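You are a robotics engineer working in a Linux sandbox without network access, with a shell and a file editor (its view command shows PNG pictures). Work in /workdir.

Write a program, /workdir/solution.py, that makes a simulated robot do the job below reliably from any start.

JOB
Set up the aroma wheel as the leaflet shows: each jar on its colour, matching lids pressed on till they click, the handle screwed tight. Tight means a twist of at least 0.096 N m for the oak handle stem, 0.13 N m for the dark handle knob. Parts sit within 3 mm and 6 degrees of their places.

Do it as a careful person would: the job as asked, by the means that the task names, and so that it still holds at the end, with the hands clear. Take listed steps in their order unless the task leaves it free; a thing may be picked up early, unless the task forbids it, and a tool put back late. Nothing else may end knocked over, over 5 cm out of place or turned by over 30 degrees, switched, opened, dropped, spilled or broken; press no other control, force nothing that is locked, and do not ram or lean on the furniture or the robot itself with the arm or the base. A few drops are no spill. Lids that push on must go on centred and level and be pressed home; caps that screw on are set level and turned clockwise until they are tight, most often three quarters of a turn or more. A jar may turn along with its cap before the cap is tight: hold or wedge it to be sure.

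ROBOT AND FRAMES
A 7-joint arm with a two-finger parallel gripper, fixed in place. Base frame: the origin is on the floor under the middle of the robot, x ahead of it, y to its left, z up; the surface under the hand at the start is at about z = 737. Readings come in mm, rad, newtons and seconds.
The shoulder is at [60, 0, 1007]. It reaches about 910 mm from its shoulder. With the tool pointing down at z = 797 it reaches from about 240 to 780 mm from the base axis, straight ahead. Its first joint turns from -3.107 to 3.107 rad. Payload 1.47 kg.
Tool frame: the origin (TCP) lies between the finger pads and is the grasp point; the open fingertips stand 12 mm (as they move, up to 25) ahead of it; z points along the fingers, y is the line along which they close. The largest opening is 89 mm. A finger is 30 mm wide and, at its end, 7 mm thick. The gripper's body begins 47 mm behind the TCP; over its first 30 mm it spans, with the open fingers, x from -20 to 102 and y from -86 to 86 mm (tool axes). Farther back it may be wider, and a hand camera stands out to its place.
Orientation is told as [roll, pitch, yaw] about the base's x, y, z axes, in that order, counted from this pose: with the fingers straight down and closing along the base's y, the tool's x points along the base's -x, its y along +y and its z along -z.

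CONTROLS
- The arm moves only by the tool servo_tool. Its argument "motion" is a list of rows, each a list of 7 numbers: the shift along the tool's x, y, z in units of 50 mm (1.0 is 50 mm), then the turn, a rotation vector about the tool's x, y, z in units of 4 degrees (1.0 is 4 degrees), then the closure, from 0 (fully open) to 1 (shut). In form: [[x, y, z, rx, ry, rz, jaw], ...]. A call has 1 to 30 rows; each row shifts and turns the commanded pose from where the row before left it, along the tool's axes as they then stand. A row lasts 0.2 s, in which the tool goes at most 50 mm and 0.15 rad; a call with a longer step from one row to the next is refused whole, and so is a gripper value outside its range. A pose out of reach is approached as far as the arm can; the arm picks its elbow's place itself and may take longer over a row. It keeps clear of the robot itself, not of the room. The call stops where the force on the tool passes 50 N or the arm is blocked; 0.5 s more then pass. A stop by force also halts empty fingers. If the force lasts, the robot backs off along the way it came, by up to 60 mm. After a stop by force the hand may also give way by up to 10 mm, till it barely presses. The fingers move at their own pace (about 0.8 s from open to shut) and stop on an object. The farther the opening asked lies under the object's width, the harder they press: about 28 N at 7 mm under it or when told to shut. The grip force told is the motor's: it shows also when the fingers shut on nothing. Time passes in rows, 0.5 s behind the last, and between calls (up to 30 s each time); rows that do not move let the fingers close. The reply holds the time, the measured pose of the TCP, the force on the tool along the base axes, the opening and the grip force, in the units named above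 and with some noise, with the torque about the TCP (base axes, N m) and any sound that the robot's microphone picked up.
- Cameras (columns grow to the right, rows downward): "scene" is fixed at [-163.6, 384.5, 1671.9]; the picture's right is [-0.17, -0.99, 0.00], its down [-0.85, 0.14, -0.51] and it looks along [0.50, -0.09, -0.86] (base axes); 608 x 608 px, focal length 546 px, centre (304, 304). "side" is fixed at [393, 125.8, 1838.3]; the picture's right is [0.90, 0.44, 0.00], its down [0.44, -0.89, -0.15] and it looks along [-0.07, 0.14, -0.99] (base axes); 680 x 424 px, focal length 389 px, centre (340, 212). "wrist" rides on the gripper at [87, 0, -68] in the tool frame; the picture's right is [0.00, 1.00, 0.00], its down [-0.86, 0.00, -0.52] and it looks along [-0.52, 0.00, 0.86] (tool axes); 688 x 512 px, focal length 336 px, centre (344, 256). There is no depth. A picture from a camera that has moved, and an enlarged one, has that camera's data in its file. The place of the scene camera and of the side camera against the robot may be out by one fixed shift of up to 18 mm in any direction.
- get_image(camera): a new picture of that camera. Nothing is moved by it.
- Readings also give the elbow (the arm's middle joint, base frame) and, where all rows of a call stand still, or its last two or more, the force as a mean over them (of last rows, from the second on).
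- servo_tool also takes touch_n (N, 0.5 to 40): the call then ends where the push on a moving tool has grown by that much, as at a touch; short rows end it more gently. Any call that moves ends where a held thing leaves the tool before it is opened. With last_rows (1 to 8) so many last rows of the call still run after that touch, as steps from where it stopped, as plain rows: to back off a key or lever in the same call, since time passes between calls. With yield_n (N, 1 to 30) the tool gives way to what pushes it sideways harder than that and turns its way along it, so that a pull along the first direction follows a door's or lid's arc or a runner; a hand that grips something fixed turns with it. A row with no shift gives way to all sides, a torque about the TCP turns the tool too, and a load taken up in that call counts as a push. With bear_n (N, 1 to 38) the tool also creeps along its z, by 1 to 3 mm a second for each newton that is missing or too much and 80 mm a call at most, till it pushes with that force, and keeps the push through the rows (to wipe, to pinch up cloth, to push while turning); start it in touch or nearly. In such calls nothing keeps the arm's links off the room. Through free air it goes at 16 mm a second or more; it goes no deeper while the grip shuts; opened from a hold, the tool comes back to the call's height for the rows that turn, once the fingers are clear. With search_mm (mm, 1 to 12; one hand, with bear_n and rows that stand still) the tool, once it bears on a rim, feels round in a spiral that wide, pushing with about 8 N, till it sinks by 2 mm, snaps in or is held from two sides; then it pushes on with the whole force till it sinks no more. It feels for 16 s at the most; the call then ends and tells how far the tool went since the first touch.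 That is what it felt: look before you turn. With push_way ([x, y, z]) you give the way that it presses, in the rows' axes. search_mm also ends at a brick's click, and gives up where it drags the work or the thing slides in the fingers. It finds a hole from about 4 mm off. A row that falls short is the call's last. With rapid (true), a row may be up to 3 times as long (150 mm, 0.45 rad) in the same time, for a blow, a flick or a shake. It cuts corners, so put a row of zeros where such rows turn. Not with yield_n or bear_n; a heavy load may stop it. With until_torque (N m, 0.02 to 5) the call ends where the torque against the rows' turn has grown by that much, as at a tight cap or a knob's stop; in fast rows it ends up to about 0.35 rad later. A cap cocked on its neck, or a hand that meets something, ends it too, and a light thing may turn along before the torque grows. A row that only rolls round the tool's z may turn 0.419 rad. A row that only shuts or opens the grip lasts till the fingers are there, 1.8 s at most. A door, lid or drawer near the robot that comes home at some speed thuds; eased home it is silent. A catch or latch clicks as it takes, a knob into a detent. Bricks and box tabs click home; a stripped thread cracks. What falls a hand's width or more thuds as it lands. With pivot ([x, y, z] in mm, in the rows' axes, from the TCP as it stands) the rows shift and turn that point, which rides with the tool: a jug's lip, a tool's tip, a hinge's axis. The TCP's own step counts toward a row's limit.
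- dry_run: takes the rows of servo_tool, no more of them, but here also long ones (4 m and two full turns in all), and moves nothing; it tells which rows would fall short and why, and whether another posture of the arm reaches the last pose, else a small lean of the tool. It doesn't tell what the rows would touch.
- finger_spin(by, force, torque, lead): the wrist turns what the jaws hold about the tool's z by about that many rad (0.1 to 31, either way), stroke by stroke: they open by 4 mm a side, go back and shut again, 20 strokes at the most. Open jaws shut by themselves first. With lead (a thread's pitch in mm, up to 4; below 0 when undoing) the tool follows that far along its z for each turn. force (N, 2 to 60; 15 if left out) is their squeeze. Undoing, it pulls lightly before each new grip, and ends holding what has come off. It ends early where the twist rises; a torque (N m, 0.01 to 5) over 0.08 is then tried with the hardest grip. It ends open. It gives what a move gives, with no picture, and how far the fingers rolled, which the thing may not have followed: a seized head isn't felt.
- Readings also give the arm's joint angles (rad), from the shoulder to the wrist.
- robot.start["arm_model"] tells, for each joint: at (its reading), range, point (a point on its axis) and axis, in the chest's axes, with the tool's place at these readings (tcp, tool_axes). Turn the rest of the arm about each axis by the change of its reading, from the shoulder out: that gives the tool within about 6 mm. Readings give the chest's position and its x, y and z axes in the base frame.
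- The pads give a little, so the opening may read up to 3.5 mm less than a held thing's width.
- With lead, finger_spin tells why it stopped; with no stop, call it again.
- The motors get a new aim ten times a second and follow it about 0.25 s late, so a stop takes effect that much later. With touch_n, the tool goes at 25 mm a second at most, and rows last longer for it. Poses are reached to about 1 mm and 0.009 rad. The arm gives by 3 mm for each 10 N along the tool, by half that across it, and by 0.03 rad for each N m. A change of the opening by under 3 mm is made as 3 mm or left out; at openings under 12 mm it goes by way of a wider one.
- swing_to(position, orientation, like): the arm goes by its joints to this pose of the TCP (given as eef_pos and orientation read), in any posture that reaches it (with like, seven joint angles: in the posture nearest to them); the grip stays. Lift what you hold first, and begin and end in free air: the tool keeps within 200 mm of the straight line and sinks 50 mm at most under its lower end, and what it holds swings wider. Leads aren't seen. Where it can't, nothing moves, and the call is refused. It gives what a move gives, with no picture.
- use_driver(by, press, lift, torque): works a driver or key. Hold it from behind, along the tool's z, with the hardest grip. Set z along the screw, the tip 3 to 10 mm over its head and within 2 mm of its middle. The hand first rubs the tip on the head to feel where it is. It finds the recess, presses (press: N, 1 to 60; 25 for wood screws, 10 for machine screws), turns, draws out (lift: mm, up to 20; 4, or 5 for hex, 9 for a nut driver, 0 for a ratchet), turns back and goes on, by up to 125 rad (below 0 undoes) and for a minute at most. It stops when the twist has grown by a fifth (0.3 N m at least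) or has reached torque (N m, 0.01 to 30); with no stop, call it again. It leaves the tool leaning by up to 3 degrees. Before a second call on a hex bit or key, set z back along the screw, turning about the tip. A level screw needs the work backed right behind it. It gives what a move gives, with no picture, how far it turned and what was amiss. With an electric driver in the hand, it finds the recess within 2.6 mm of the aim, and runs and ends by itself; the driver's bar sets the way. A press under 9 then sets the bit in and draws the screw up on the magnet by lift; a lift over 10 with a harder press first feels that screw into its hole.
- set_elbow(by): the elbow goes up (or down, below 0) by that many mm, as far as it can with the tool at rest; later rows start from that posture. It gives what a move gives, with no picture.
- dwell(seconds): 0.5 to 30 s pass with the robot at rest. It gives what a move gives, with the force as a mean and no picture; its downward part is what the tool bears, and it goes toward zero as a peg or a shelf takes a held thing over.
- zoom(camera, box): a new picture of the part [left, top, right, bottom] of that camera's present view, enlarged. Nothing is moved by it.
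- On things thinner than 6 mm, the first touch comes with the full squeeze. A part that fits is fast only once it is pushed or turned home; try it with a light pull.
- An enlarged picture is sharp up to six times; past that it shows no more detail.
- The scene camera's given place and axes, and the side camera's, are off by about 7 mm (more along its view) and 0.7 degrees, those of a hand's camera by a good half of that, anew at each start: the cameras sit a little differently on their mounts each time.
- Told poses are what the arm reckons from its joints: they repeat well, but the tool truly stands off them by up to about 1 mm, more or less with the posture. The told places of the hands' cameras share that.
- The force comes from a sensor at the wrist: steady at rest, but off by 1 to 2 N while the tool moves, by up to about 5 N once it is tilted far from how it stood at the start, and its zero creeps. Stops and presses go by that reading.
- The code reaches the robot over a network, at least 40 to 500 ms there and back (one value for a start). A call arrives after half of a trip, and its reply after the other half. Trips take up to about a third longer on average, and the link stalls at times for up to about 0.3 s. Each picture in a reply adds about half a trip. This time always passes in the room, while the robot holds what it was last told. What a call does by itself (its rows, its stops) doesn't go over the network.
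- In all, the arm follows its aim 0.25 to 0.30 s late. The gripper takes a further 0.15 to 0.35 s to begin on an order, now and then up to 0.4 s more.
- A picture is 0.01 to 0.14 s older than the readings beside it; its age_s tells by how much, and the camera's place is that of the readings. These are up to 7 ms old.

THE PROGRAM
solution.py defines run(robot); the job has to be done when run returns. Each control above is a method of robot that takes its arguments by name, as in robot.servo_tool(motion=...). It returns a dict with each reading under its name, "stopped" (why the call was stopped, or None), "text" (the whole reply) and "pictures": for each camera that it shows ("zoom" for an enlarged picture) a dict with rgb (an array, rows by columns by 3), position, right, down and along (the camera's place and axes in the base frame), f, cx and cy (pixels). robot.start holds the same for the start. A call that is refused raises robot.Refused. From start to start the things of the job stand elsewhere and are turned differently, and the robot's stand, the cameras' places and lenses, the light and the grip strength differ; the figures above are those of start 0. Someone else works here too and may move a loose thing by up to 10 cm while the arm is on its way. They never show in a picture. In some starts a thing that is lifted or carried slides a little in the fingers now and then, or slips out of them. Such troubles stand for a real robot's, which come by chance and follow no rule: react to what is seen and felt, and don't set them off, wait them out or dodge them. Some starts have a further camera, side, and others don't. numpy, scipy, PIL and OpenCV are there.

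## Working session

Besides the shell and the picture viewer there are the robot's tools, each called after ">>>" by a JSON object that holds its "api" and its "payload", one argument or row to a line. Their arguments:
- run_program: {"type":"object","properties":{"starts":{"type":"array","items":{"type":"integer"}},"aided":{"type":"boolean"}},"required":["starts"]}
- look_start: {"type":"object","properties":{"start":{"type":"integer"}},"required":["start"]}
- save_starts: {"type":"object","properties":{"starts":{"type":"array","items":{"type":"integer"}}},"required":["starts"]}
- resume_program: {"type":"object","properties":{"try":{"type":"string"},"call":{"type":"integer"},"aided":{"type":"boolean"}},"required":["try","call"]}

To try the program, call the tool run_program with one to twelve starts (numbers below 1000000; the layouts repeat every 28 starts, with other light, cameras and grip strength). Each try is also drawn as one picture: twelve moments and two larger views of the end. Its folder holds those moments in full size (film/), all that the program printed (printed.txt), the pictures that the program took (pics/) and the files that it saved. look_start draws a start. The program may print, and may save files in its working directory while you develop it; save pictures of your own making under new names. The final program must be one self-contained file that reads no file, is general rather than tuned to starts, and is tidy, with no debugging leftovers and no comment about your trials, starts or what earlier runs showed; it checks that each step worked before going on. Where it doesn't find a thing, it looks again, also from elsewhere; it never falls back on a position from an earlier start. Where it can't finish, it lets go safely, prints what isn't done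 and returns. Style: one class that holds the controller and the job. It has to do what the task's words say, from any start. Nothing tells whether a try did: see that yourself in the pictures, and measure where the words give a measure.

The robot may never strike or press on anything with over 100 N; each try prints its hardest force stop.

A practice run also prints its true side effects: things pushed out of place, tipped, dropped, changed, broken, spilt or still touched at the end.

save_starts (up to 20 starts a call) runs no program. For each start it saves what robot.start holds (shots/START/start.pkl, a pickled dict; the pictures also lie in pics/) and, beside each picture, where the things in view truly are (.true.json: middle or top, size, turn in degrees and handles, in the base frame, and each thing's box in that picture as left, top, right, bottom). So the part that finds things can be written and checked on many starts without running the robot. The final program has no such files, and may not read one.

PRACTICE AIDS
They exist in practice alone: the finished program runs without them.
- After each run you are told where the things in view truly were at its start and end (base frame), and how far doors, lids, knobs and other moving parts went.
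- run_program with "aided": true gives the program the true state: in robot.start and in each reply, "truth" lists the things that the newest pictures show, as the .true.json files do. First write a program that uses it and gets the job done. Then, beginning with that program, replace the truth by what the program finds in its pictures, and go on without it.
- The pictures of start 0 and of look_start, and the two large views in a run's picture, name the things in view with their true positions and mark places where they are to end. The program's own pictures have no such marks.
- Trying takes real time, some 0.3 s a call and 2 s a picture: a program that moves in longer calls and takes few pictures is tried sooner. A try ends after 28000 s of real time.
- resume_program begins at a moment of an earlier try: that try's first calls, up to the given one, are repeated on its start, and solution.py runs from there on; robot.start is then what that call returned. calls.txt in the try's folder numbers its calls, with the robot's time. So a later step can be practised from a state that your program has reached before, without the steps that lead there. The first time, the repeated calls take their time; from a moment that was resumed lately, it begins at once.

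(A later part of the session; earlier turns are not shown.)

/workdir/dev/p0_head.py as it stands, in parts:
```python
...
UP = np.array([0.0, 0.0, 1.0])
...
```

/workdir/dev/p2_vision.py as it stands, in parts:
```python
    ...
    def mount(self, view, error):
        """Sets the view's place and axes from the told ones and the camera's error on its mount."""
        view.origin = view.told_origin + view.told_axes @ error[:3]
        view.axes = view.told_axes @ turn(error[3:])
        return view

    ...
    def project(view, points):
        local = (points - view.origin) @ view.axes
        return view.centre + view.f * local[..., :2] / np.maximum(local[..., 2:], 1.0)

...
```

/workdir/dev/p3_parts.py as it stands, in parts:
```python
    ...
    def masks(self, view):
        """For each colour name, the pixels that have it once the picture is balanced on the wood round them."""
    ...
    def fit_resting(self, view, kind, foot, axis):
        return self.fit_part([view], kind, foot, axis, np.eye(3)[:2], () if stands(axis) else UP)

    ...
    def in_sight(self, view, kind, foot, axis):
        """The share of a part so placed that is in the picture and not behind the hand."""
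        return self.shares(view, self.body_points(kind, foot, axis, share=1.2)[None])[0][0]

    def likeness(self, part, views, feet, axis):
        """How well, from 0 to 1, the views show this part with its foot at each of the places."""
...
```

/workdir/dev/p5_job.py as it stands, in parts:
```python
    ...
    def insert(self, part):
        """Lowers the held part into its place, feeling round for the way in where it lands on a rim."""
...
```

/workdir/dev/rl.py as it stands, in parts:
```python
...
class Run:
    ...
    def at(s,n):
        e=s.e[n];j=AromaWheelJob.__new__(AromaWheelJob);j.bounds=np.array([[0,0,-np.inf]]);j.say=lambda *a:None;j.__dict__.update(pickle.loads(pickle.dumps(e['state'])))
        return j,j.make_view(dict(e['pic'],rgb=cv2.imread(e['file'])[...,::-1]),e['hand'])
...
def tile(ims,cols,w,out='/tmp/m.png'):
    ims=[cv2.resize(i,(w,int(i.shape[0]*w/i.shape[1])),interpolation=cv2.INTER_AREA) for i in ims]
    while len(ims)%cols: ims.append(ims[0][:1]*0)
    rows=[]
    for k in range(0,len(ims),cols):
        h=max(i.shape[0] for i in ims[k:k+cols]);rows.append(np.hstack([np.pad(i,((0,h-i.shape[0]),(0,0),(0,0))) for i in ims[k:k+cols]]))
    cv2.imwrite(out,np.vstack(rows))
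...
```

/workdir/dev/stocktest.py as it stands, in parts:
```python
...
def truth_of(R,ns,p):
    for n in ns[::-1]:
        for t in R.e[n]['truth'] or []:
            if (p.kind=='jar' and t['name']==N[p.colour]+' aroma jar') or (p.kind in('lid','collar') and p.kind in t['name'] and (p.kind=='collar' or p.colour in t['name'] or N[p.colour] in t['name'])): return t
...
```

View /tmp/m.png

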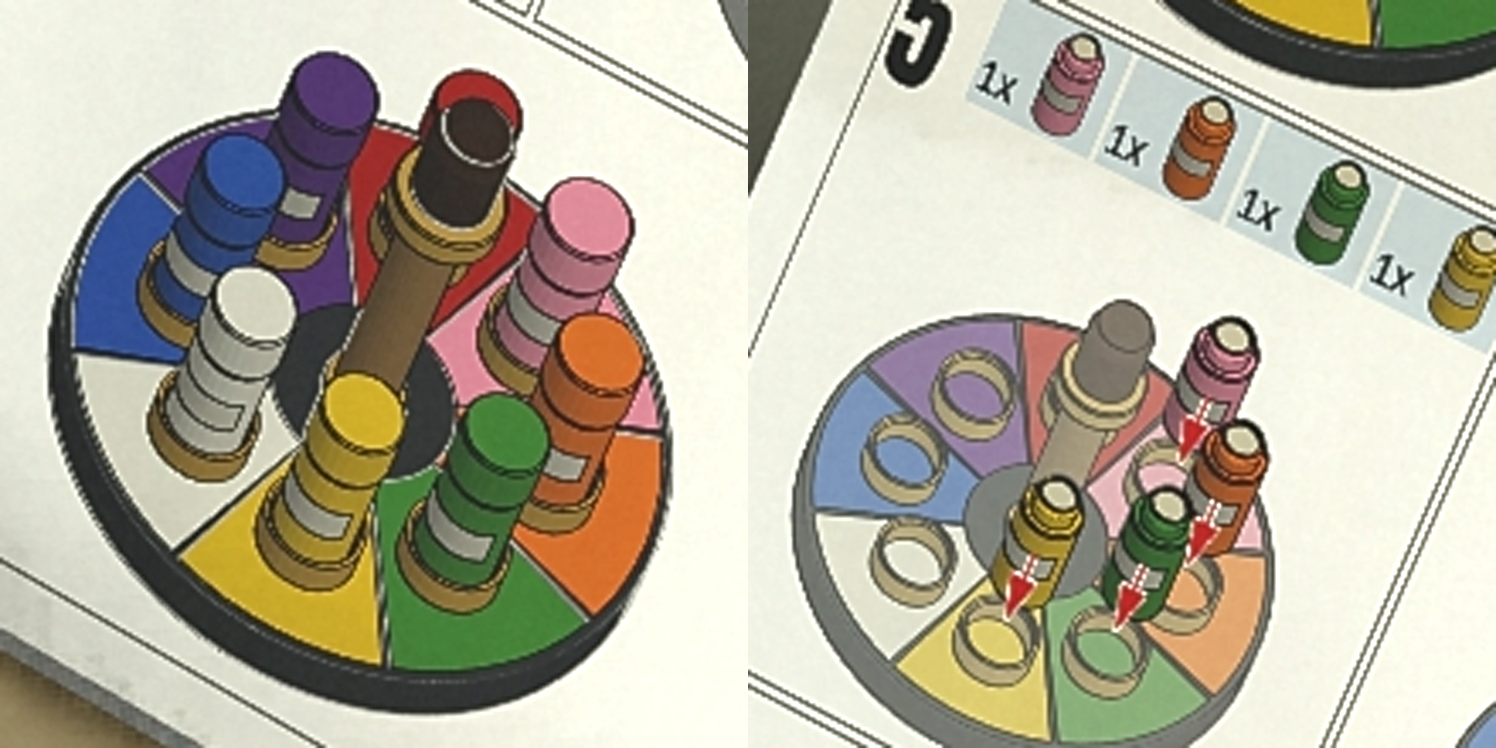

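>>> {"api": "run_program", "payload": {
  "starts": [280011,560012,840013,140014,420015,700016,28017,56018,84019,112020,168021,196022],
  "aided": true
}}

```text
start 280011: the program ran to its end; ended at 1152 s after 535 calls; force stops 0; side effects: none; picture: runs/022_start280011/film.png
truly, at the start (base frame, mm): aroma wheel middle [476.0, 359.0, 764.0], turned -47.0 degrees; lemon aroma jar middle [151.0, 477.0, 770.0], turned -18.0 degrees; apple aroma jar middle [481.0, 645.0, 770.0], turned -163.0 degrees; peach aroma jar middle [425.0, 598.0, 770.0], turned 136.0 degrees; rose aroma jar middle [232.0, 440.0, 770.0], turned -23.0 degrees; cherry aroma jar middle [632.0, 210.0, 770.0], turned -150.0 degrees; plum aroma jar middle [338.0, 588.0, 770.0], turned 161.0 degrees; violet aroma jar middle [328.0, 259.0, 770.0], turned -180.0 degrees; vanilla aroma jar middle [71.0, 591.0, 770.0], turned 132.0 degrees; brass collar middle [759.0, -10.0, 750.0], turned -69.0 degrees; yellow jar lid middle [869.0, 189.0, 753.0], turned 88.0 degrees; green jar lid middle [611.0, 454.0, 753.0], turned -105.0 degrees; orange jar lid middle [659.0, 306.0, 753.0], turned -40.0 degrees; pink jar lid middle [686.0, 387.0, 753.0], turned -113.0 degrees; red jar lid middle [725.0, 116.0, 753.0], turned -12.0 degrees; purple jar lid middle [437.0, 177.0, 753.0], turned -54.0 degrees
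truly, at the end (base frame, mm): aroma wheel middle [476.0, 359.0, 764.0], turned -47.0 degrees; lemon aroma jar middle [447.0, 294.0, 789.0], turned 149.0 degrees; apple aroma jar middle [501.0, 292.0, 789.0], turned 71.0 degrees; peach aroma jar middle [542.0, 330.0, 789.0], turned 53.0 degrees; rose aroma jar middle [543.0, 384.0, 789.0], turned -71.0 degrees; cherry aroma jar middle [505.0, 424.0, 789.0], turned -105.0 degrees; plum aroma jar middle [451.0, 427.0, 789.0], turned -153.0 degrees; violet aroma jar middle [411.0, 390.0, 789.0], turned -68.0 degrees; vanilla aroma jar middle [409.0, 335.0, 789.0], turned -118.0 degrees; brass collar middle [476.0, 359.0, 848.0], turned -36.0 degrees; yellow jar lid middle [447.0, 294.0, 814.0], turned -39.0 degrees; green jar lid middle [501.0, 292.0, 814.0], turned 147.0 degrees; orange jar lid middle [542.0, 330.0, 814.0], turned -92.0 degrees; pink jar lid middle [543.0, 384.0, 814.0], turned -124.0 degrees; red jar lid middle [505.0, 424.0, 814.0], turned 41.0 degrees; purple jar lid middle [451.0, 427.0, 814.0], turned 30.0 degrees
535  The aroma wheel is set up.
535  real s 1546

start 560012: the program ran to its end; ended at 1277 s after 587 calls; force stops 0; side effects: none; picture: runs/022_start560012/film.png
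truly, at the start (base frame, mm): aroma wheel middle [403.0, 346.0, 753.0], turned 126.0 degrees; lemon aroma jar middle [236.0, 489.0, 760.0], turned -106.0 degrees; apple aroma jar middle [204.0, 677.0, 760.0], turned 11.0 degrees; peach aroma jar middle [356.0, 615.0, 760.0], turned 35.0 degrees; rose aroma jar middle [322.0, 743.0, 760.0], turned -73.0 degrees; cherry aroma jar middle [147.0, 553.0, 760.0], turned -51.0 degrees; plum aroma jar middle [441.0, 715.0, 760.0], turned 120.0 degrees; violet aroma jar middle [266.0, 618.0, 760.0], turned 95.0 degrees; vanilla aroma jar middle [46.0, 620.0, 760.0], turned -161.0 degrees; brass collar middle [559.0, 56.0, 739.0], turned -180.0 degrees; yellow jar lid middle [671.0, 179.0, 743.0], turned 91.0 degrees; green jar lid middle [768.0, 95.0, 743.0], turned -85.0 degrees; orange jar lid middle [491.0, 187.0, 743.0], turned -45.0 degrees; pink jar lid middle [799.0, 271.0, 743.0], turned 64.0 degrees; red jar lid middle [608.0, 9.0, 743.0], turned -130.0 degrees; purple jar lid middle [548.0, 223.0, 743.0], turned 150.0 degrees
truly, at the end (base frame, mm): aroma wheel middle [403.0, 346.0, 753.0], turned 126.0 degrees; lemon aroma jar middle [440.0, 407.0, 779.0], turned -117.0 degrees; apple aroma jar middle [386.0, 417.0, 779.0], turned 38.0 degrees; peach aroma jar middle [342.0, 385.0, 779.0], turned 121.0 degrees; rose aroma jar middle [333.0, 330.0, 779.0], turned 50.0 degrees; cherry aroma jar middle [366.0, 285.0, 779.0], turned 116.0 degrees; plum aroma jar middle [420.0, 276.0, 779.0], turned -37.0 degrees; violet aroma jar middle [464.0, 309.0, 779.0], turned -7.0 degrees; vanilla aroma jar middle [472.0, 362.0, 779.0], turned 122.0 degrees; brass collar middle [404.0, 347.0, 838.0], turned -143.0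 degrees; yellow jar lid middle [440.0, 407.0, 804.0], turned 133.0 degrees; green jar lid middle [386.0, 417.0, 804.0], turned 10.0 degrees; orange jar lid middle [342.0, 385.0, 804.0], turned 81.0 degrees; pink jar lid middle [333.0, 330.0, 804.0], turned -139.0 degrees; red jar lid middle [366.0, 285.0, 804.0], turned 119.0 degrees; purple jar lid middle [420.0, 276.0, 804.0], turned 48.0 degrees
587  The aroma wheel is set up.
587  real s 1659

start 840013: the program ran to its end; ended at 1380 s after 585 calls; force stops 0; side effects: none; picture: runs/022_start840013/film.png
truly, at the start (base frame, mm): aroma wheel middle [419.0, 391.0, 762.0], turned -42.0 degrees; lemon aroma jar middle [339.0, 544.0, 769.0], turned -157.0 degrees; apple aroma jar middle [237.0, 684.0, 769.0], turned -157.0 degrees; peach aroma jar middle [145.0, 502.0, 769.0], turned -77.0 degrees; rose aroma jar middle [316.0, 699.0, 769.0], turned -145.0 degrees; cherry aroma jar middle [253.0, 311.0, 769.0], turned -27.0 degrees; plum aroma jar middle [227.0, 457.0, 769.0], turned 173.0 degrees; violet aroma jar middle [111.0, 559.0, 769.0], turned 73.0 degrees; vanilla aroma jar middle [198.0, 635.0, 769.0], turned -102.0 degrees; brass collar middle [656.0, 248.0, 748.0], turned 91.0 degrees; yellow jar lid middle [626.0, -13.0, 752.0], turned 82.0 degrees; green jar lid middle [786.0, 253.0, 752.0], turned 46.0 degrees; orange jar lid middle [649.0, 133.0, 752.0], turned 110.0 degrees; pink jar lid middle [710.0, 298.0, 752.0], turned -72.0 degrees; red jar lid middle [516.0, 227.0, 752.0], turned 110.0 degrees; purple jar lid middle [455.0, 178.0, 752.0], turned -95.0 degrees
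truly, at the end (base frame, mm): aroma wheel middle [419.0, 391.0, 762.0], turned -42.0 degrees; lemon aroma jar middle [396.0, 323.0, 788.0], turned 31.0 degrees; apple aroma jar middle [451.0, 326.0, 788.0], turned 64.0 degrees; peach aroma jar middle [487.0, 367.0, 788.0], turned -176.0 degrees; rose aroma jar middle [483.0, 421.0, 788.0], turned -142.0 degrees; cherry aroma jar middle [443.0, 458.0, 788.0], turned -14.0 degrees; plum aroma jar middle [388.0, 456.0, 788.0], turned -141.0 degrees; violet aroma jar middle [352.0, 415.0, 788.0], turned 148.0 degrees; vanilla aroma jar middle [354.0, 360.0, 788.0], turned 25.0 degrees; brass collar middle [418.0, 391.0, 846.0], turned 110.0 degrees; yellow jar lid middle [396.0, 323.0, 813.0], turned -25.0 degrees; green jar lid middle [451.0, 326.0, 813.0], turned -37.0 degrees; orange jar lid middle [487.0, 367.0, 813.0], turned 79.0 degrees; pink jar lid middle [483.0, 421.0, 813.0], turned -72.0 degrees; red jar lid middle [443.0, 458.0, 813.0], turned 155.0 degrees; purple jar lid middle [388.0, 456.0, 813.0], turned -5.0 degrees
585  The aroma wheel is set up.
585  real s 1798

start 140014: the program ran to its end; ended at 1261 s after 504 calls; force stops 0; side effects: none; picture: runs/022_start140014/film.png
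truly, at the start (base frame, mm): aroma wheel middle [537.0, 197.0, 756.0], turned -70.0 degrees; lemon aroma jar middle [376.0, 311.0, 763.0], turned -130.0 degrees; apple aroma jar middle [373.0, 473.0, 763.0], turned -13.0 degrees; peach aroma jar middle [270.0, 285.0, 763.0], turned -46.0 degrees; rose aroma jar middle [471.0, 404.0, 763.0], turned 117.0 degrees; cherry aroma jar middle [215.0, 476.0, 763.0], turned 81.0 degrees; plum aroma jar middle [309.0, 180.0, 763.0], turned -1.0 degrees; violet aroma jar middle [112.0, 405.0, 763.0], turned -131.0 degrees; vanilla aroma jar middle [447.0, 587.0, 763.0], turned 105.0 degrees; brass collar middle [774.0, 137.0, 742.0], turned 31.0 degrees; yellow jar lid middle [699.0, 82.0, 746.0], turned -67.0 degrees; green jar lid middle [654.0, -92.0, 746.0], turned 35.0 degrees; orange jar lid middle [637.0, -204.0, 746.0], turned -85.0 degrees; pink jar lid middle [586.0, -71.0, 746.0], turned -121.0 degrees; red jar lid middle [517.0, -131.0, 746.0], turned 90.0 degrees; purple jar lid middle [770.0, -42.0, 746.0], turned -167.0 degrees
truly, at the end (base frame, mm): aroma wheel middle [537.0, 197.0, 756.0], turned -70.0 degrees; lemon aroma jar middle [484.0, 149.0, 782.0], turned 51.0 degrees; apple aroma jar middle [535.0, 125.0, 782.0], turned -159.0 degrees; peach aroma jar middle [587.0, 145.0, 782.0], turned -147.0 degrees; rose aroma jar middle [608.0, 194.0, 782.0], turned 71.0 degrees; cherry aroma jar middle [591.0, 246.0, 782.0], turned 52.0 degrees; plum aroma jar middle [541.0, 269.0, 782.0], turned 50.0 degrees; violet aroma jar middle [489.0, 250.0, 782.0], turned -82.0 degrees; vanilla aroma jar middle [465.0, 200.0, 782.0], turned -136.0 degrees; brass collar middle [538.0, 198.0, 840.0], turned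 31.0 degrees; yellow jar lid middle [484.0, 149.0, 807.0], turned 150.0 degrees; green jar lid middle [535.0, 125.0, 807.0], turned -47.0 degrees; orange jar lid middle [587.0, 145.0, 807.0], turned -112.0 degrees; pink jar lid middle [608.0, 194.0, 807.0], turned -111.0 degrees; red jar lid middle [591.0, 246.0, 807.0], turned 147.0 degrees; purple jar lid middle [541.0, 269.0, 807.0], turned -78.0 degrees
504  The aroma wheel is set up.
504  real s 1693

start 420015: the program ran to its end; ended at 1352 s after 644 calls; force stops 0; side effects: none; picture: runs/022_start420015/film.png
truly, at the start (base frame, mm): aroma wheel middle [486.0, 265.0, 749.0], turned -47.0 degrees; lemon aroma jar middle [296.0, 401.0, 756.0], turned -103.0 degrees; apple aroma jar middle [290.0, 236.0, 756.0], turned 164.0 degrees; peach aroma jar middle [161.0, 407.0, 756.0], turned 17.0 degrees; rose aroma jar middle [459.0, 446.0, 756.0], turned 39.0 degrees; cherry aroma jar middle [265.0, 302.0, 756.0], turned 138.0 degrees; plum aroma jar middle [392.0, 645.0, 756.0], turned -124.0 degrees; violet aroma jar middle [191.0, 344.0, 756.0], turned 52.0 degrees; vanilla aroma jar middle [286.0, 476.0, 756.0], turned -104.0 degrees; brass collar middle [681.0, 212.0, 735.0], turned -74.0 degrees; yellow jar lid middle [632.0, 16.0, 739.0], turned 50.0 degrees; green jar lid middle [674.0, 83.0, 739.0], turned -163.0 degrees; orange jar lid middle [856.0, 229.0, 739.0], turned -39.0 degrees; pink jar lid middle [511.0, 74.0, 739.0], turned 93.0 degrees; red jar lid middle [797.0, 181.0, 739.0], turned -105.0 degrees; purple jar lid middle [575.0, -24.0, 739.0], turned -16.0 degrees
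truly, at the end (base frame, mm): aroma wheel middle [486.0, 265.0, 749.0], turned -47.0 degrees; lemon aroma jar middle [456.0, 201.0, 775.0], turned 83.0 degrees; apple aroma jar middle [511.0, 198.0, 775.0], turned 46.0 degrees; peach aroma jar middle [550.0, 235.0, 775.0], turned -86.0 degrees; rose aroma jar middle [553.0, 290.0, 775.0], turned 11.0 degrees; cherry aroma jar middle [517.0, 331.0, 775.0], turned 147.0 degrees; plum aroma jar middle [462.0, 333.0, 775.0], turned -78.0 degrees; violet aroma jar middle [421.0, 296.0, 775.0], turned 115.0 degrees; vanilla aroma jar middle [419.0, 241.0, 775.0], turned 20.0 degrees; brass collar middle [486.0, 266.0, 834.0], turned -64.0 degrees; yellow jar lid middle [456.0, 201.0, 800.0], turned -69.0 degrees; green jar lid middle [511.0, 198.0, 800.0], turned 121.0 degrees; orange jar lid middle [550.0, 235.0, 800.0], turned -54.0 degrees; pink jar lid middle [553.0, 290.0, 800.0], turned 103.0 degrees; red jar lid middle [517.0, 331.0, 800.0], turned -55.0 degrees; purple jar lid middle [462.0, 333.0, 800.0], turned 96.0 degrees
253 blue jar stopped in row 4: the held thing left the tool
425  the fingers missed the orange lid
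644  The aroma wheel is set up.
644  real s 1689

start 700016: the program ran to its end; ended at 1051 s after 493 calls; force stops 0; side effects: none; picture: runs/022_start700016/film.png
truly, at the start (base frame, mm): aroma wheel middle [623.0, -47.0, 757.0], turned 87.0 degrees; lemon aroma jar middle [500.0, 139.0, 763.0], turned 84.0 degrees; apple aroma jar middle [666.0, 151.0, 763.0], turned 0.0 degrees; peach aroma jar middle [473.0, 228.0, 763.0], turned 176.0 degrees; rose aroma jar middle [625.0, 345.0, 763.0], turned 84.0 degrees; cherry aroma jar middle [604.0, 145.0, 763.0], turned -44.0 degrees; plum aroma jar middle [598.0, 256.0, 763.0], turned -116.0 degrees; violet aroma jar middle [444.0, 40.0, 763.0], turned 10.0 degrees; vanilla aroma jar middle [708.0, 248.0, 763.0], turned 130.0 degrees; brass collar middle [534.0, -281.0, 743.0], turned -14.0 degrees; yellow jar lid middle [724.0, -339.0, 746.0], turned 44.0 degrees; green jar lid middle [454.0, -425.0, 746.0], turned -18.0 degrees; orange jar lid middle [625.0, -357.0, 746.0], turned -33.0 degrees; pink jar lid middle [563.0, -452.0, 746.0], turned -20.0 degrees; red jar lid middle [420.0, -248.0, 746.0], turned -6.0 degrees; purple jar lid middle [427.0, -362.0, 746.0], turned 160.0 degrees
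truly, at the end (base frame, mm): aroma wheel middle [623.0, -47.0, 757.0], turned 87.0 degrees; lemon aroma jar middle [691.0, -22.0, 782.0], turned 86.0 degrees; apple aroma jar middle [655.0, 18.0, 782.0], turned 51.0 degrees; peach aroma jar middle [599.0, 21.0, 782.0], turned -103.0 degrees; rose aroma jar middle [558.0, -16.0, 782.0], turned -154.0 degrees; cherry aroma jar middle [555.0, -70.0, 782.0], turned 141.0 degrees; plum aroma jar middle [593.0, -112.0, 782.0], turned 105.0 degrees; violet aroma jar middle [648.0, -114.0, 782.0], turned -64.0 degrees; vanilla aroma jar middle [688.0, -77.0, 782.0], turned 84.0 degrees; brass collar middle [624.0, -46.0, 841.0], turned 9.0 degrees; yellow jar lid middle [691.0, -22.0, 808.0], turned 91.0 degrees; green jar lid middle [655.0, 18.0, 808.0], turned 95.0 degrees; orange jar lid middle [599.0, 21.0, 808.0], turned 110.0 degrees; pink jar lid middle [558.0, -16.0, 808.0], turned 174.0 degrees; red jar lid middle [555.0, -70.0, 808.0], turned -132.0 degrees; purple jar lid middle [593.0, -112.0, 808.0], turned 91.0 degrees
493  The aroma wheel is set up.
493  real s 1563

start 28017: the program ran to its end; ended at 1191 s after 530 calls; force stops 0; side effects: none; picture: runs/022_start28017/film.png
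truly, at the start (base frame, mm): aroma wheel middle [466.0, 411.0, 762.0], turned -51.0 degrees; lemon aroma jar middle [311.0, 791.0, 768.0], turned 146.0 degrees; apple aroma jar middle [140.0, 699.0, 768.0], turned 170.0 degrees; peach aroma jar middle [335.0, 605.0, 768.0], turned 169.0 degrees; rose aroma jar middle [303.0, 499.0, 768.0], turned -94.0 degrees; cherry aroma jar middle [413.0, 667.0, 768.0], turned 169.0 degrees; plum aroma jar middle [243.0, 571.0, 768.0], turned 162.0 degrees; violet aroma jar middle [372.0, 540.0, 768.0], turned -4.0 degrees; vanilla aroma jar middle [221.0, 470.0, 768.0], turned 161.0 degrees; brass collar middle [758.0, 316.0, 748.0], turned 31.0 degrees; yellow jar lid middle [705.0, 415.0, 751.0], turned -169.0 degrees; green jar lid middle [461.0, 198.0, 751.0], turned 78.0 degrees; orange jar lid middle [698.0, -1.0, 751.0], turned 118.0 degrees; pink jar lid middle [663.0, 115.0, 751.0], turned 66.0 degrees; red jar lid middle [698.0, 293.0, 751.0], turned 150.0 degrees; purple jar lid middle [587.0, 278.0, 751.0], turned 12.0 degrees
truly, at the end (base frame, mm): aroma wheel middle [466.0, 411.0, 762.0], turned -51.0 degrees; lemon aroma jar middle [431.0, 348.0, 787.0], turned -20.0 degrees; apple aroma jar middle [487.0, 343.0, 787.0], turned 14.0 degrees; peach aroma jar middle [529.0, 378.0, 787.0], turned 76.0 degrees; rose aroma jar middle [534.0, 432.0, 787.0], turned -142.0 degrees; cherry aroma jar middle [499.0, 474.0, 787.0], turned 170.0 degrees; plum aroma jar middle [445.0, 480.0, 787.0], turned -163.0 degrees; violet aroma jar middle [403.0, 446.0, 787.0], turned 105.0 degrees; vanilla aroma jar middle [397.0, 390.0, 787.0], turned -74.0 degrees; brass collar middle [466.0, 412.0, 846.0], turned 48.0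 degrees; yellow jar lid middle [431.0, 348.0, 812.0], turned 45.0 degrees; green jar lid middle [487.0, 343.0, 812.0], turned -21.0 degrees; orange jar lid middle [529.0, 378.0, 812.0], turned 90.0 degrees; pink jar lid middle [534.0, 432.0, 812.0], turned 70.0 degrees; red jar lid middle [499.0, 474.0, 812.0], turned -172.0 degrees; purple jar lid middle [445.0, 480.0, 812.0], turned 91.0 degrees
530  The aroma wheel is set up.
530  real s 1539

start 56018: the program ran to its end; ended at 1309 s after 509 calls; force stops 0; side effects: none; picture: runs/022_start56018/film.png
truly, at the start (base frame, mm): aroma wheel middle [333.0, 377.0, 749.0], turned -49.0 degrees; lemon aroma jar middle [60.0, 469.0, 756.0], turned -116.0 degrees; apple aroma jar middle [86.0, 401.0, 756.0], turned -39.0 degrees; peach aroma jar middle [-36.0, 657.0, 756.0], turned -86.0 degrees; rose aroma jar middle [151.0, 437.0, 756.0], turned -153.0 degrees; cherry aroma jar middle [182.0, 704.0, 756.0], turned -29.0 degrees; plum aroma jar middle [156.0, 549.0, 756.0], turned -50.0 degrees; violet aroma jar middle [139.0, 809.0, 756.0], turned 37.0 degrees; vanilla aroma jar middle [280.0, 566.0, 756.0], turned -42.0 degrees; brass collar middle [560.0, 300.0, 735.0], turned -95.0 degrees; yellow jar lid middle [498.0, -12.0, 739.0], turned -150.0 degrees; green jar lid middle [485.0, 492.0, 739.0], turned 96.0 degrees; orange jar lid middle [501.0, 87.0, 739.0], turned -179.0 degrees; pink jar lid middle [641.0, 346.0, 739.0], turned 87.0 degrees; red jar lid middle [387.0, 187.0, 739.0], turned 84.0 degrees; purple jar lid middle [566.0, 401.0, 739.0], turned 155.0 degrees
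truly, at the end (base frame, mm): aroma wheel middle [333.0, 377.0, 749.0], turned -49.0 degrees; lemon aroma jar middle [301.0, 313.0, 775.0], turned 52.0 degrees; apple aroma jar middle [356.0, 309.0, 775.0], turned 163.0 degrees; peach aroma jar middle [398.0, 344.0, 775.0], turned 148.0 degrees; rose aroma jar middle [401.0, 399.0, 775.0], turned 146.0 degrees; cherry aroma jar middle [366.0, 442.0, 775.0], turned -46.0 degrees; plum aroma jar middle [311.0, 445.0, 775.0], turned -22.0 degrees; violet aroma jar middle [269.0, 409.0, 775.0], turned 89.0 degrees; vanilla aroma jar middle [265.0, 355.0, 775.0], turned 87.0 degrees; brass collar middle [333.0, 378.0, 833.0], turned -80.0 degrees; yellow jar lid middle [301.0, 313.0, 800.0], turned 110.0 degrees; green jar lid middle [356.0, 309.0, 800.0], turned -50.0 degrees; orange jar lid middle [398.0, 344.0, 800.0], turned 143.0 degrees; pink jar lid middle [401.0, 399.0, 800.0], turned 92.0 degrees; red jar lid middle [366.0, 442.0, 800.0], turned 117.0 degrees; purple jar lid middle [311.0, 445.0, 800.0], turned -118.0 degrees
509  The aroma wheel is set up.
509  real s 1676

start 84019: the program ran to its end; ended at 1175 s after 531 calls; force stops 0; side effects: none; picture: runs/022_start84019/film.png
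truly, at the start (base frame, mm): aroma wheel middle [397.0, 360.0, 750.0], turned -47.0 degrees; lemon aroma jar middle [432.0, 578.0, 757.0], turned -76.0 degrees; apple aroma jar middle [165.0, 505.0, 757.0], turned -11.0 degrees; peach aroma jar middle [252.0, 726.0, 757.0], turned 73.0 degrees; rose aroma jar middle [531.0, 493.0, 757.0], turned -85.0 degrees; cherry aroma jar middle [205.0, 420.0, 757.0], turned -42.0 degrees; plum aroma jar middle [221.0, 672.0, 757.0], turned -68.0 degrees; violet aroma jar middle [144.0, 448.0, 757.0], turned -47.0 degrees; vanilla aroma jar middle [19.0, 581.0, 757.0], turned 109.0 degrees; brass collar middle [561.0, 219.0, 736.0], turned 171.0 degrees; yellow jar lid middle [719.0, 305.0, 740.0], turned 33.0 degrees; green jar lid middle [689.0, 58.0, 740.0], turned -27.0 degrees; orange jar lid middle [484.0, 134.0, 740.0], turned -38.0 degrees; pink jar lid middle [528.0, 84.0, 740.0], turned 78.0 degrees; red jar lid middle [568.0, 32.0, 740.0], turned 18.0 degrees; purple jar lid middle [665.0, 409.0, 740.0], turned -7.0 degrees
truly, at the end (base frame, mm): aroma wheel middle [397.0, 360.0, 750.0], turned -47.0 degrees; lemon aroma jar middle [366.0, 295.0, 776.0], turned 116.0 degrees; apple aroma jar middle [422.0, 293.0, 776.0], turned -159.0 degrees; peach aroma jar middle [463.0, 330.0, 776.0], turned -27.0 degrees; rose aroma jar middle [464.0, 385.0, 776.0], turned -122.0 degrees; cherry aroma jar middle [428.0, 426.0, 776.0], turned -48.0 degrees; plum aroma jar middle [372.0, 428.0, 776.0], turned -35.0 degrees; violet aroma jar middle [332.0, 391.0, 776.0], turned 29.0 degrees; vanilla aroma jar middle [328.0, 335.0, 776.0], turned -146.0 degrees; brass collar middle [397.0, 360.0, 835.0], turned -169.0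 degrees; yellow jar lid middle [366.0, 295.0, 801.0], turned -102.0 degrees; green jar lid middle [422.0, 293.0, 801.0], turned -102.0 degrees; orange jar lid middle [463.0, 330.0, 801.0], turned -80.0 degrees; pink jar lid middle [464.0, 385.0, 801.0], turned 89.0 degrees; red jar lid middle [428.0, 426.0, 801.0], turned 79.0 degrees; purple jar lid middle [372.0, 428.0, 801.0], turned 68.0 degrees
531  The aroma wheel is set up.
531  real s 1545

start 112020: the program ran to its end; ended at 1112 s after 513 calls; force stops 0; side effects: none; picture: runs/022_start112020/film.png
truly, at the start (base frame, mm): aroma wheel middle [418.0, 242.0, 752.0], turned 27.0 degrees; lemon aroma jar middle [465.0, 510.0, 759.0], turned 20.0 degrees; apple aroma jar middle [171.0, 417.0, 759.0], turned -45.0 degrees; peach aroma jar middle [253.0, 615.0, 759.0], turned 16.0 degrees; rose aroma jar middle [262.0, 393.0, 759.0], turned -128.0 degrees; cherry aroma jar middle [497.0, 619.0, 759.0], turned 91.0 degrees; plum aroma jar middle [372.0, 531.0, 759.0], turned -52.0 degrees; violet aroma jar middle [179.0, 351.0, 759.0], turned -122.0 degrees; vanilla aroma jar middle [305.0, 460.0, 759.0], turned -28.0 degrees; brass collar middle [868.0, 166.0, 738.0], turned 116.0 degrees; yellow jar lid middle [640.0, -75.0, 742.0], turned -135.0 degrees; green jar lid middle [485.0, 37.0, 742.0], turned 157.0 degrees; orange jar lid middle [655.0, 109.0, 742.0], turned 42.0 degrees; pink jar lid middle [711.0, 82.0, 742.0], turned 93.0 degrees; red jar lid middle [639.0, 321.0, 742.0], turned -113.0 degrees; purple jar lid middle [545.0, 65.0, 742.0], turned -51.0 degrees
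truly, at the end (base frame, mm): aroma wheel middle [418.0, 242.0, 752.0], turned 26.0 degrees; lemon aroma jar middle [473.0, 195.0, 778.0], turned -72.0 degrees; apple aroma jar middle [490.0, 247.0, 778.0], turned -116.0 degrees; peach aroma jar middle [465.0, 296.0, 778.0], turned -8.0 degrees; rose aroma jar middle [414.0, 314.0, 778.0], turned -98.0 degrees; cherry aroma jar middle [364.0, 290.0, 778.0], turned 175.0 degrees; plum aroma jar middle [347.0, 238.0, 778.0], turned 73.0 degrees; violet aroma jar middle [371.0, 188.0, 778.0], turned 44.0 degrees; vanilla aroma jar middle [423.0, 170.0, 778.0], turned -176.0 degrees; brass collar middle [419.0, 243.0, 837.0], turned 169.0 degrees; yellow jar lid middle [473.0, 195.0, 803.0], turned -168.0 degrees; green jar lid middle [490.0, 247.0, 803.0], turned -160.0 degrees; orange jar lid middle [465.0, 296.0, 803.0], turned 81.0 degrees; pink jar lid middle [414.0, 314.0, 803.0], turned 179.0 degrees; red jar lid middle [364.0, 290.0, 803.0], turned -3.0 degrees; purple jar lid middle [347.0, 238.0, 803.0], turned 124.0 degrees
513  The aroma wheel is set up.
513  real s 1575

start 168021: the program ran to its end; ended at 1238 s after 607 calls; force stops 0; side effects: none; picture: runs/022_start168021/film.png
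truly, at the start (base frame, mm): aroma wheel middle [417.0, 399.0, 761.0], turned 132.0 degrees; lemon aroma jar middle [364.0, 709.0, 767.0], turned 162.0 degrees; apple aroma jar middle [206.0, 710.0, 767.0], turned -171.0 degrees; peach aroma jar middle [122.0, 537.0, 767.0], turned 157.0 degrees; rose aroma jar middle [312.0, 571.0, 767.0], turned 81.0 degrees; cherry aroma jar middle [283.0, 302.0, 767.0], turned -173.0 degrees; plum aroma jar middle [602.0, 478.0, 767.0], turned -39.0 degrees; violet aroma jar middle [401.0, 626.0, 767.0], turned 124.0 degrees; vanilla aroma jar middle [530.0, 549.0, 767.0], turned -41.0 degrees; brass collar middle [627.0, -36.0, 747.0], turned 54.0 degrees; yellow jar lid middle [586.0, 82.0, 750.0], turned -34.0 degrees; green jar lid middle [547.0, 292.0, 750.0], turned 36.0 degrees; orange jar lid middle [585.0, 194.0, 750.0], turned 146.0 degrees; pink jar lid middle [379.0, 209.0, 750.0], turned -45.0 degrees; red jar lid middle [817.0, 152.0, 750.0], turned 98.0 degrees; purple jar lid middle [751.0, 122.0, 750.0], turned -25.0 degrees
truly, at the end (base frame, mm): aroma wheel middle [417.0, 399.0, 761.0], turned 132.0 degrees; lemon aroma jar middle [448.0, 464.0, 786.0], turned 162.0 degrees; apple aroma jar middle [393.0, 467.0, 786.0], turned -136.0 degrees; peach aroma jar middle [353.0, 431.0, 786.0], turned -131.0 degrees; rose aroma jar middle [350.0, 376.0, 786.0], turned -147.0 degrees; cherry aroma jar middle [387.0, 334.0, 786.0], turned 27.0 degrees; plum aroma jar middle [442.0, 332.0, 786.0], turned -152.0 degrees; violet aroma jar middle [483.0, 369.0, 786.0], turned 40.0 degrees; vanilla aroma jar middle [485.0, 423.0, 786.0], turned -72.0 degrees; brass collar middle [418.0, 400.0, 845.0], turned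 98.0 degrees; yellow jar lid middle [448.0, 464.0, 811.0], turned 20.0 degrees; green jar lid middle [393.0, 467.0, 811.0], turned 128.0 degrees; orange jar lid middle [353.0, 431.0, 811.0], turned -79.0 degrees; pink jar lid middle [350.0, 376.0, 811.0], turned 119.0 degrees; red jar lid middle [387.0, 334.0, 811.0], turned -29.0 degrees; purple jar lid middle [442.0, 332.0, 811.0], turned -104.0 degrees
171  the fingers missed the green jar
607  The aroma wheel is set up.
607  real s 1675

start 196022: the program ran to its end; ended at 1167 s after 548 calls; force stops 0; side effects: none; picture: runs/022_start196022/film.png
truly, at the start (base frame, mm): aroma wheel middle [399.0, 421.0, 751.0], turned -37.0 degrees; lemon aroma jar middle [25.0, 563.0, 758.0], turned -153.0 degrees; apple aroma jar middle [162.0, 562.0, 758.0], turned 116.0 degrees; peach aroma jar middle [179.0, 380.0, 758.0], turned 55.0 degrees; rose aroma jar middle [289.0, 625.0, 758.0], turned 130.0 degrees; cherry aroma jar middle [185.0, 777.0, 758.0], turned -148.0 degrees; plum aroma jar middle [230.0, 314.0, 758.0], turned 16.0 degrees; violet aroma jar middle [235.0, 588.0, 758.0], turned 54.0 degrees; vanilla aroma jar middle [185.0, 495.0, 758.0], turned -13.0 degrees; brass collar middle [657.0, 366.0, 737.0], turned -60.0 degrees; yellow jar lid middle [539.0, 332.0, 741.0], turned 27.0 degrees; green jar lid middle [664.0, 79.0, 741.0], turned -100.0 degrees; orange jar lid middle [599.0, 246.0, 741.0], turned -49.0 degrees; pink jar lid middle [728.0, 423.0, 741.0], turned 102.0 degrees; red jar lid middle [406.0, 196.0, 741.0], turned 24.0 degrees; purple jar lid middle [649.0, 471.0, 741.0], turned -89.0 degrees
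truly, at the end (base frame, mm): aroma wheel middle [399.0, 421.0, 751.0], turned -37.0 degrees; lemon aroma jar middle [381.0, 352.0, 777.0], turned 9.0 degrees; apple aroma jar middle [436.0, 359.0, 777.0], turned -24.0 degrees; peach aroma jar middle [469.0, 403.0, 777.0], turned -32.0 degrees; rose aroma jar middle [460.0, 457.0, 777.0], turned 91.0 degrees; cherry aroma jar middle [416.0, 490.0, 777.0], turned -170.0 degrees; plum aroma jar middle [362.0, 484.0, 777.0], turned 75.0 degrees; violet aroma jar middle [329.0, 439.0, 777.0], turned 146.0 degrees; vanilla aroma jar middle [336.0, 384.0, 777.0], turned 121.0 degrees; brass collar middle [399.0, 421.0, 835.0], turned -47.0 degrees; yellow jar lid middle [381.0, 352.0, 802.0], turned -104.0 degrees; green jar lid middle [436.0, 359.0, 802.0], turned -166.0 degrees; orange jar lid middle [469.0, 403.0, 802.0], turned -89.0 degrees; pink jar lid middle [460.0, 457.0, 802.0], turned 117.0 degrees; red jar lid middle [416.0, 490.0, 802.0], turned 69.0 degrees; purple jar lid middle [362.0, 484.0, 802.0], turned -6.0 degrees
50  the fingers missed the oak stem
548  The aroma wheel is set up.
548  real s 1573
```

```bash
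cd /workdir && cat > dev/health.py <<'E'
import sys,glob,re,numpy as np
for d in sorted(sum((glob.glob('/workdir/runs/'+p+'*') for p in sys.argv[1:]),[])):
    L=open(d+'/trace.txt').readlines();out=[];n=0;F=0;clicks=0;scr=[]
    for l in L:
        if l[0]!=' ':
            n=int(l.split()[0]);m=re.findall(r'\[([-\d.,e]+)\]',l)
            if len(m)>=2 and 'press' not in l.split()[1]:
                f=np.linalg.norm(eval(m[1]))
                if f>14: out.append('F%d@%d:%s'%(f,n,l.split()[1]))
            if 'heard' in l and 'snap' not in l and 'click' not in l: out.append('%d %s'%(n,l.split('heard')[1][:40].strip()))
        elif '# pressed True' in l: clicks+=1;F=max(F,float(l.strip()[:-1].split()[-1]))
        elif '# screwed' in l: scr.append(l.split()[-1])
        elif '# searched' in l: out.append('search@%d'%n)
        elif '# wheel False' in l: out.append('wheelF@%d'%n)
        elif '# onwheel' in l: out.append('onwheel@%d'%n)
        elif '# find' in l and 'False' in l: out.append('nofind@%d'%n)
        elif '# stock' in l:
            w=l.split();s=float(w[4])+float(w[5])
            if s<1.35: out.append('weak %s %s %.2f@%d'%(w[2],w[3],s,n))
        elif '# settle' in l and '/' in l:
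            s=float(l.split('|')[1].split('/')[0])
            if s<1.9: out.append('settle %s %.2f@%d'%(' '.join(l.split()[2:4]),s,n))
    print(d[14:],clicks,round(F),*scr,'; '.join(out))
E
python3 dev/health.py 021 022 | cut -c1-420
```

```text
021_start103 8 32 24.7 37.8 search@212; search@235; search@258; search@282
021_start112 8 28 24.5 38.0 search@152; search@348
021_start113 8 26 24.8 37.6 weak red jar 1.32@34; search@191; search@275; search@311
021_start114 8 32 24.5 37.8 weak red jar 1.24@34; weak white jar 1.19@70; weak purple jar 1.09@70; 95 : thud | stopped in row 16: the held thi; weak brass collar 1.06@100; onwheel@112
021_start115 8 28 24.5 38.3 weak red jar 1.21@35; search@190; search@234; search@258; search@392
021_start116 8 29 24.9 38.0 weak red jar 0.00@33; onwheel@304; weak red jar 1.31@327; onwheel@339; search@385
021_start117 8 28 24.3 37.6 search@247
021_start118 8 29 24.3 37.9 weak orange jar 1.13@35; weak oak stem 1.28@35
021_start119 8 29 24.7 37.5 
021_start120 8 34 24.7 37.5 nofind@237
021_start121 8 32 24.5 37.8 wheelF@468
021_start122 8 29 24.4 37.8 weak white jar 1.15@124
022_start112020 8 29 24.7 38.0 
022_start140014 8 30 24.5 37.8 search@134
022_start168021 8 19 24.5 37.4 weak red jar 1.20@35; F14@325:persist>fit>insert; search@325
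022_start196022 8 27 24.3 38.2 search@181; search@203
022_start280011 8 31 24.5 37.8 search@276
022_start28017 8 26 24.3 37.8 
022_start420015 8 28 24.5 37.8 search@200; nofind@210; search@332
022_start560012 8 28 24.7 37.6 weak orange jar 0.71@152; weak orange jar 0.00@159; nofind@181; nofind@256; search@286
022_start56018 8 31 24.7 37.7 weak oak stem 1.28@35
022_start700016 8 28 24.4 37.0 search@260
022_start840013 8 28 24.7 37.8 weak red jar 0.99@35; weak red jar 0.00@302; onwheel@314
022_start84019 8 29 24.7 37.9 
```

```bash
cd /workdir && grep -h 'red jar' runs/021_start116/trace.txt runs/022_start840013/trace.txt runs/021_start115/trace.txt runs/022_start168021/trace.txt | cut -c1-150; cat > /tmp/t4.py <<'E'
import sys;sys.path.insert(0,'/workdir/dev')
from rl import *
from stocktest import truth_of
ims=[]
for d,name in [('021_start116','red jar'),('022_start840013','red jar'),('021_start115','red jar'),('022_start168021','red jar'),('021_start114','red jar'),('021_start118','orange jar')]:
    R=Run('/workdir/runs/'+d);L=open(R.d+'/trace.txt').readlines()
    k=[i for i,l in enumerate(L) if '# calib True' in l]
    ns=[int(l.split()[0]) for l in L[:k[0]] if 'get_image' in l][-10:]
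    j,_=R.at([int(l.split()[0]) for l in L[k[0]:] if 'get_image' in l][0])
    views=[j.mount(R.at(n)[1],j.camera_error) for n in ns]
    p=[p for p in j.parts if p.name==name][0];t=truth_of(R,ns,p);foot=np.r_[t['centre'][:2],j.table]
    o=sorted(range(10),key=lambda i:-j.in_sight(views[i],'jar',foot,UP)**4/np.linalg.norm(views[i].origin-foot))[:3]
    print(d,foot,'%.2f'%j.likeness(p,views,foot[None],UP)[0],[(ns[i],'%.2f %.2f %.2f'%(j.in_sight(views[i],'jar',foot,UP),j.likeness(p,[views[i]],foot[None],UP)[0],j.fit_resting(views[i],'jar',foot,UP)[2])) for i in o])
    for i in o:
        v=views[i];x,y=j.project(v,foot[None]+UP*25)[0].astype(int);m=j.masks(v)
        for im in (np.clip(v.rgb[...,::-1]*1.25,0,255).astype(np.uint8),np.dstack([m['white'],m['wood'],m[p.colour]])*np.uint8(200)):
            im=np.pad(im,((100,100),(100,100),(0,0)));ims.append(cv2.resize(im[y+50:y+150,x+50:x+150],(180,180)) if 0<x+50<788 and 0<y+50<612 else np.zeros((180,180,3),np.uint8))
tile(ims,6,170)
E
rm -f /tmp/m.png; python3 /tmp/t4.py
```

```text
  # stock red jar 0.00 0.00 None None None
  # stock red jar 0.94 0.49 None None None
  # onwheel red jar None 0.24 0.46 None [0. 0. 1.]
  # stock red jar 0.74 0.57 None [418.62  98.82 730.87] [0. 0. 1.]
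  # onwheel red jar None 0.30 0.39 None [0. 0. 1.]
  # stock red jar 0.99 0.64 None [418.84  97.94 730.87] [0. 0. 1.]
  # settle red jar [418.22  99.44 730.87] [0. 0. 1.] | 2.33/0.99[0. 0. 1.]jar 1.81/0.89[ 0.  0. -1.]jar 1.71/0.86[0. 0. 1.]lid 
  # find red jar True 1.00 0.55 [418.22  99.44 730.87]   [0.83 0.  ]
  # gripped red jar [-0.34  0.29 -0.  ] 0.71
  # rest red jar [-0.72  0.11  6.08] [-0.25 -0.74 -6.08]
  # stock red jar 0.48 0.51 None None None
  # stock red jar 0.00 0.00 None None None
  # onwheel red jar None 0.19 0.49 None [0. 0. 1.]
  # stock red jar 0.94 0.63 None [253.32 310.51 743.81] [0. 0. 1.]
  # settle red jar [252.87 310.8  743.81] [0. 0. 1.] | 2.30/1.00[0. 0. 1.]jar 1.76/0.91[0. 0. 1.]lid 1.76/0.87[ 0.  0. -1.]jar 
  # find red jar True 0.94 0.60 [253.49 311.55 743.81]   [0.7 0. ]
  # gripped red jar [-1.07 -0.07  0.  ] 0.72
  # rest red jar [0.12 0.58 0.08] [ 0.59 -0.08 -0.08]
  # stock red jar 0.51 0.70 None [170.13 357.8  746.23] [0. 0. 1.]
  # find red jar True 0.91 0.58 [167.13 354.17 746.23]   [0.6 0. ]
  # gripped red jar [ 0.77 -0.89  0.  ] 0.70
  # rest red jar [0.27 0.52 0.6 ] [ 0.57  0.14 -0.6 ]
  # stock red jar 0.53 0.67 None [281.41 309.08 792.45] [ 0.  0. -1.]
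  # settle red jar [283.33 302.   742.45] [0. 0. 1.] | 2.32/0.99[0. 0. 1.]jar 1.87/0.88[ 0.  0. -1.]jar 1.68/0.89[0. 0. 1.]lid 
  # find red jar True 0.80 0.58 [282.21 301.37 742.45]   [0.58 0.  ]
  # gripped red jar [ 1.   -0.12  0.  ] 0.70
  # rest red jar [ 0.08 -0.12  0.07] [ 0.09 -0.11 -0.07]
021_start116 [418.   101.   730.87] 0.41 [(33, '1.00 0.23 0.52'), (30, '0.98 0.28 0.54'), (26, '1.00 0.07 0.51')]
022_start840013 [253.   311.   743.81] 0.94 [(35, '1.00 0.95 0.58'), (32, '1.00 0.98 0.61'), (26, '1.00 0.90 0.54')]
021_start115 [168.   355.   746.23] 0.58 [(28, '1.00 0.48 0.59'), (32, '0.95 0.63 0.62'), (35, '0.93 0.46 0.60')]
022_start168021 [283.   302.   742.45] 0.96 [(35, '1.00 1.00 0.54'), (32, '1.00 1.00 0.52'), (26, '1.00 0.78 0.55')]
021_start114 [324.   180.   734.06] 0.81 [(34, '1.00 0.78 0.60'), (31, '1.00 0.79 0.59'), (29, '0.98 1.00 0.57')]
021_start118 [241.   356.   732.06] 0.99 [(35, '1.00 1.00 0.64'), (32, '1.00 1.00 0.62'), (28, '1.00 1.00 0.63')]
```

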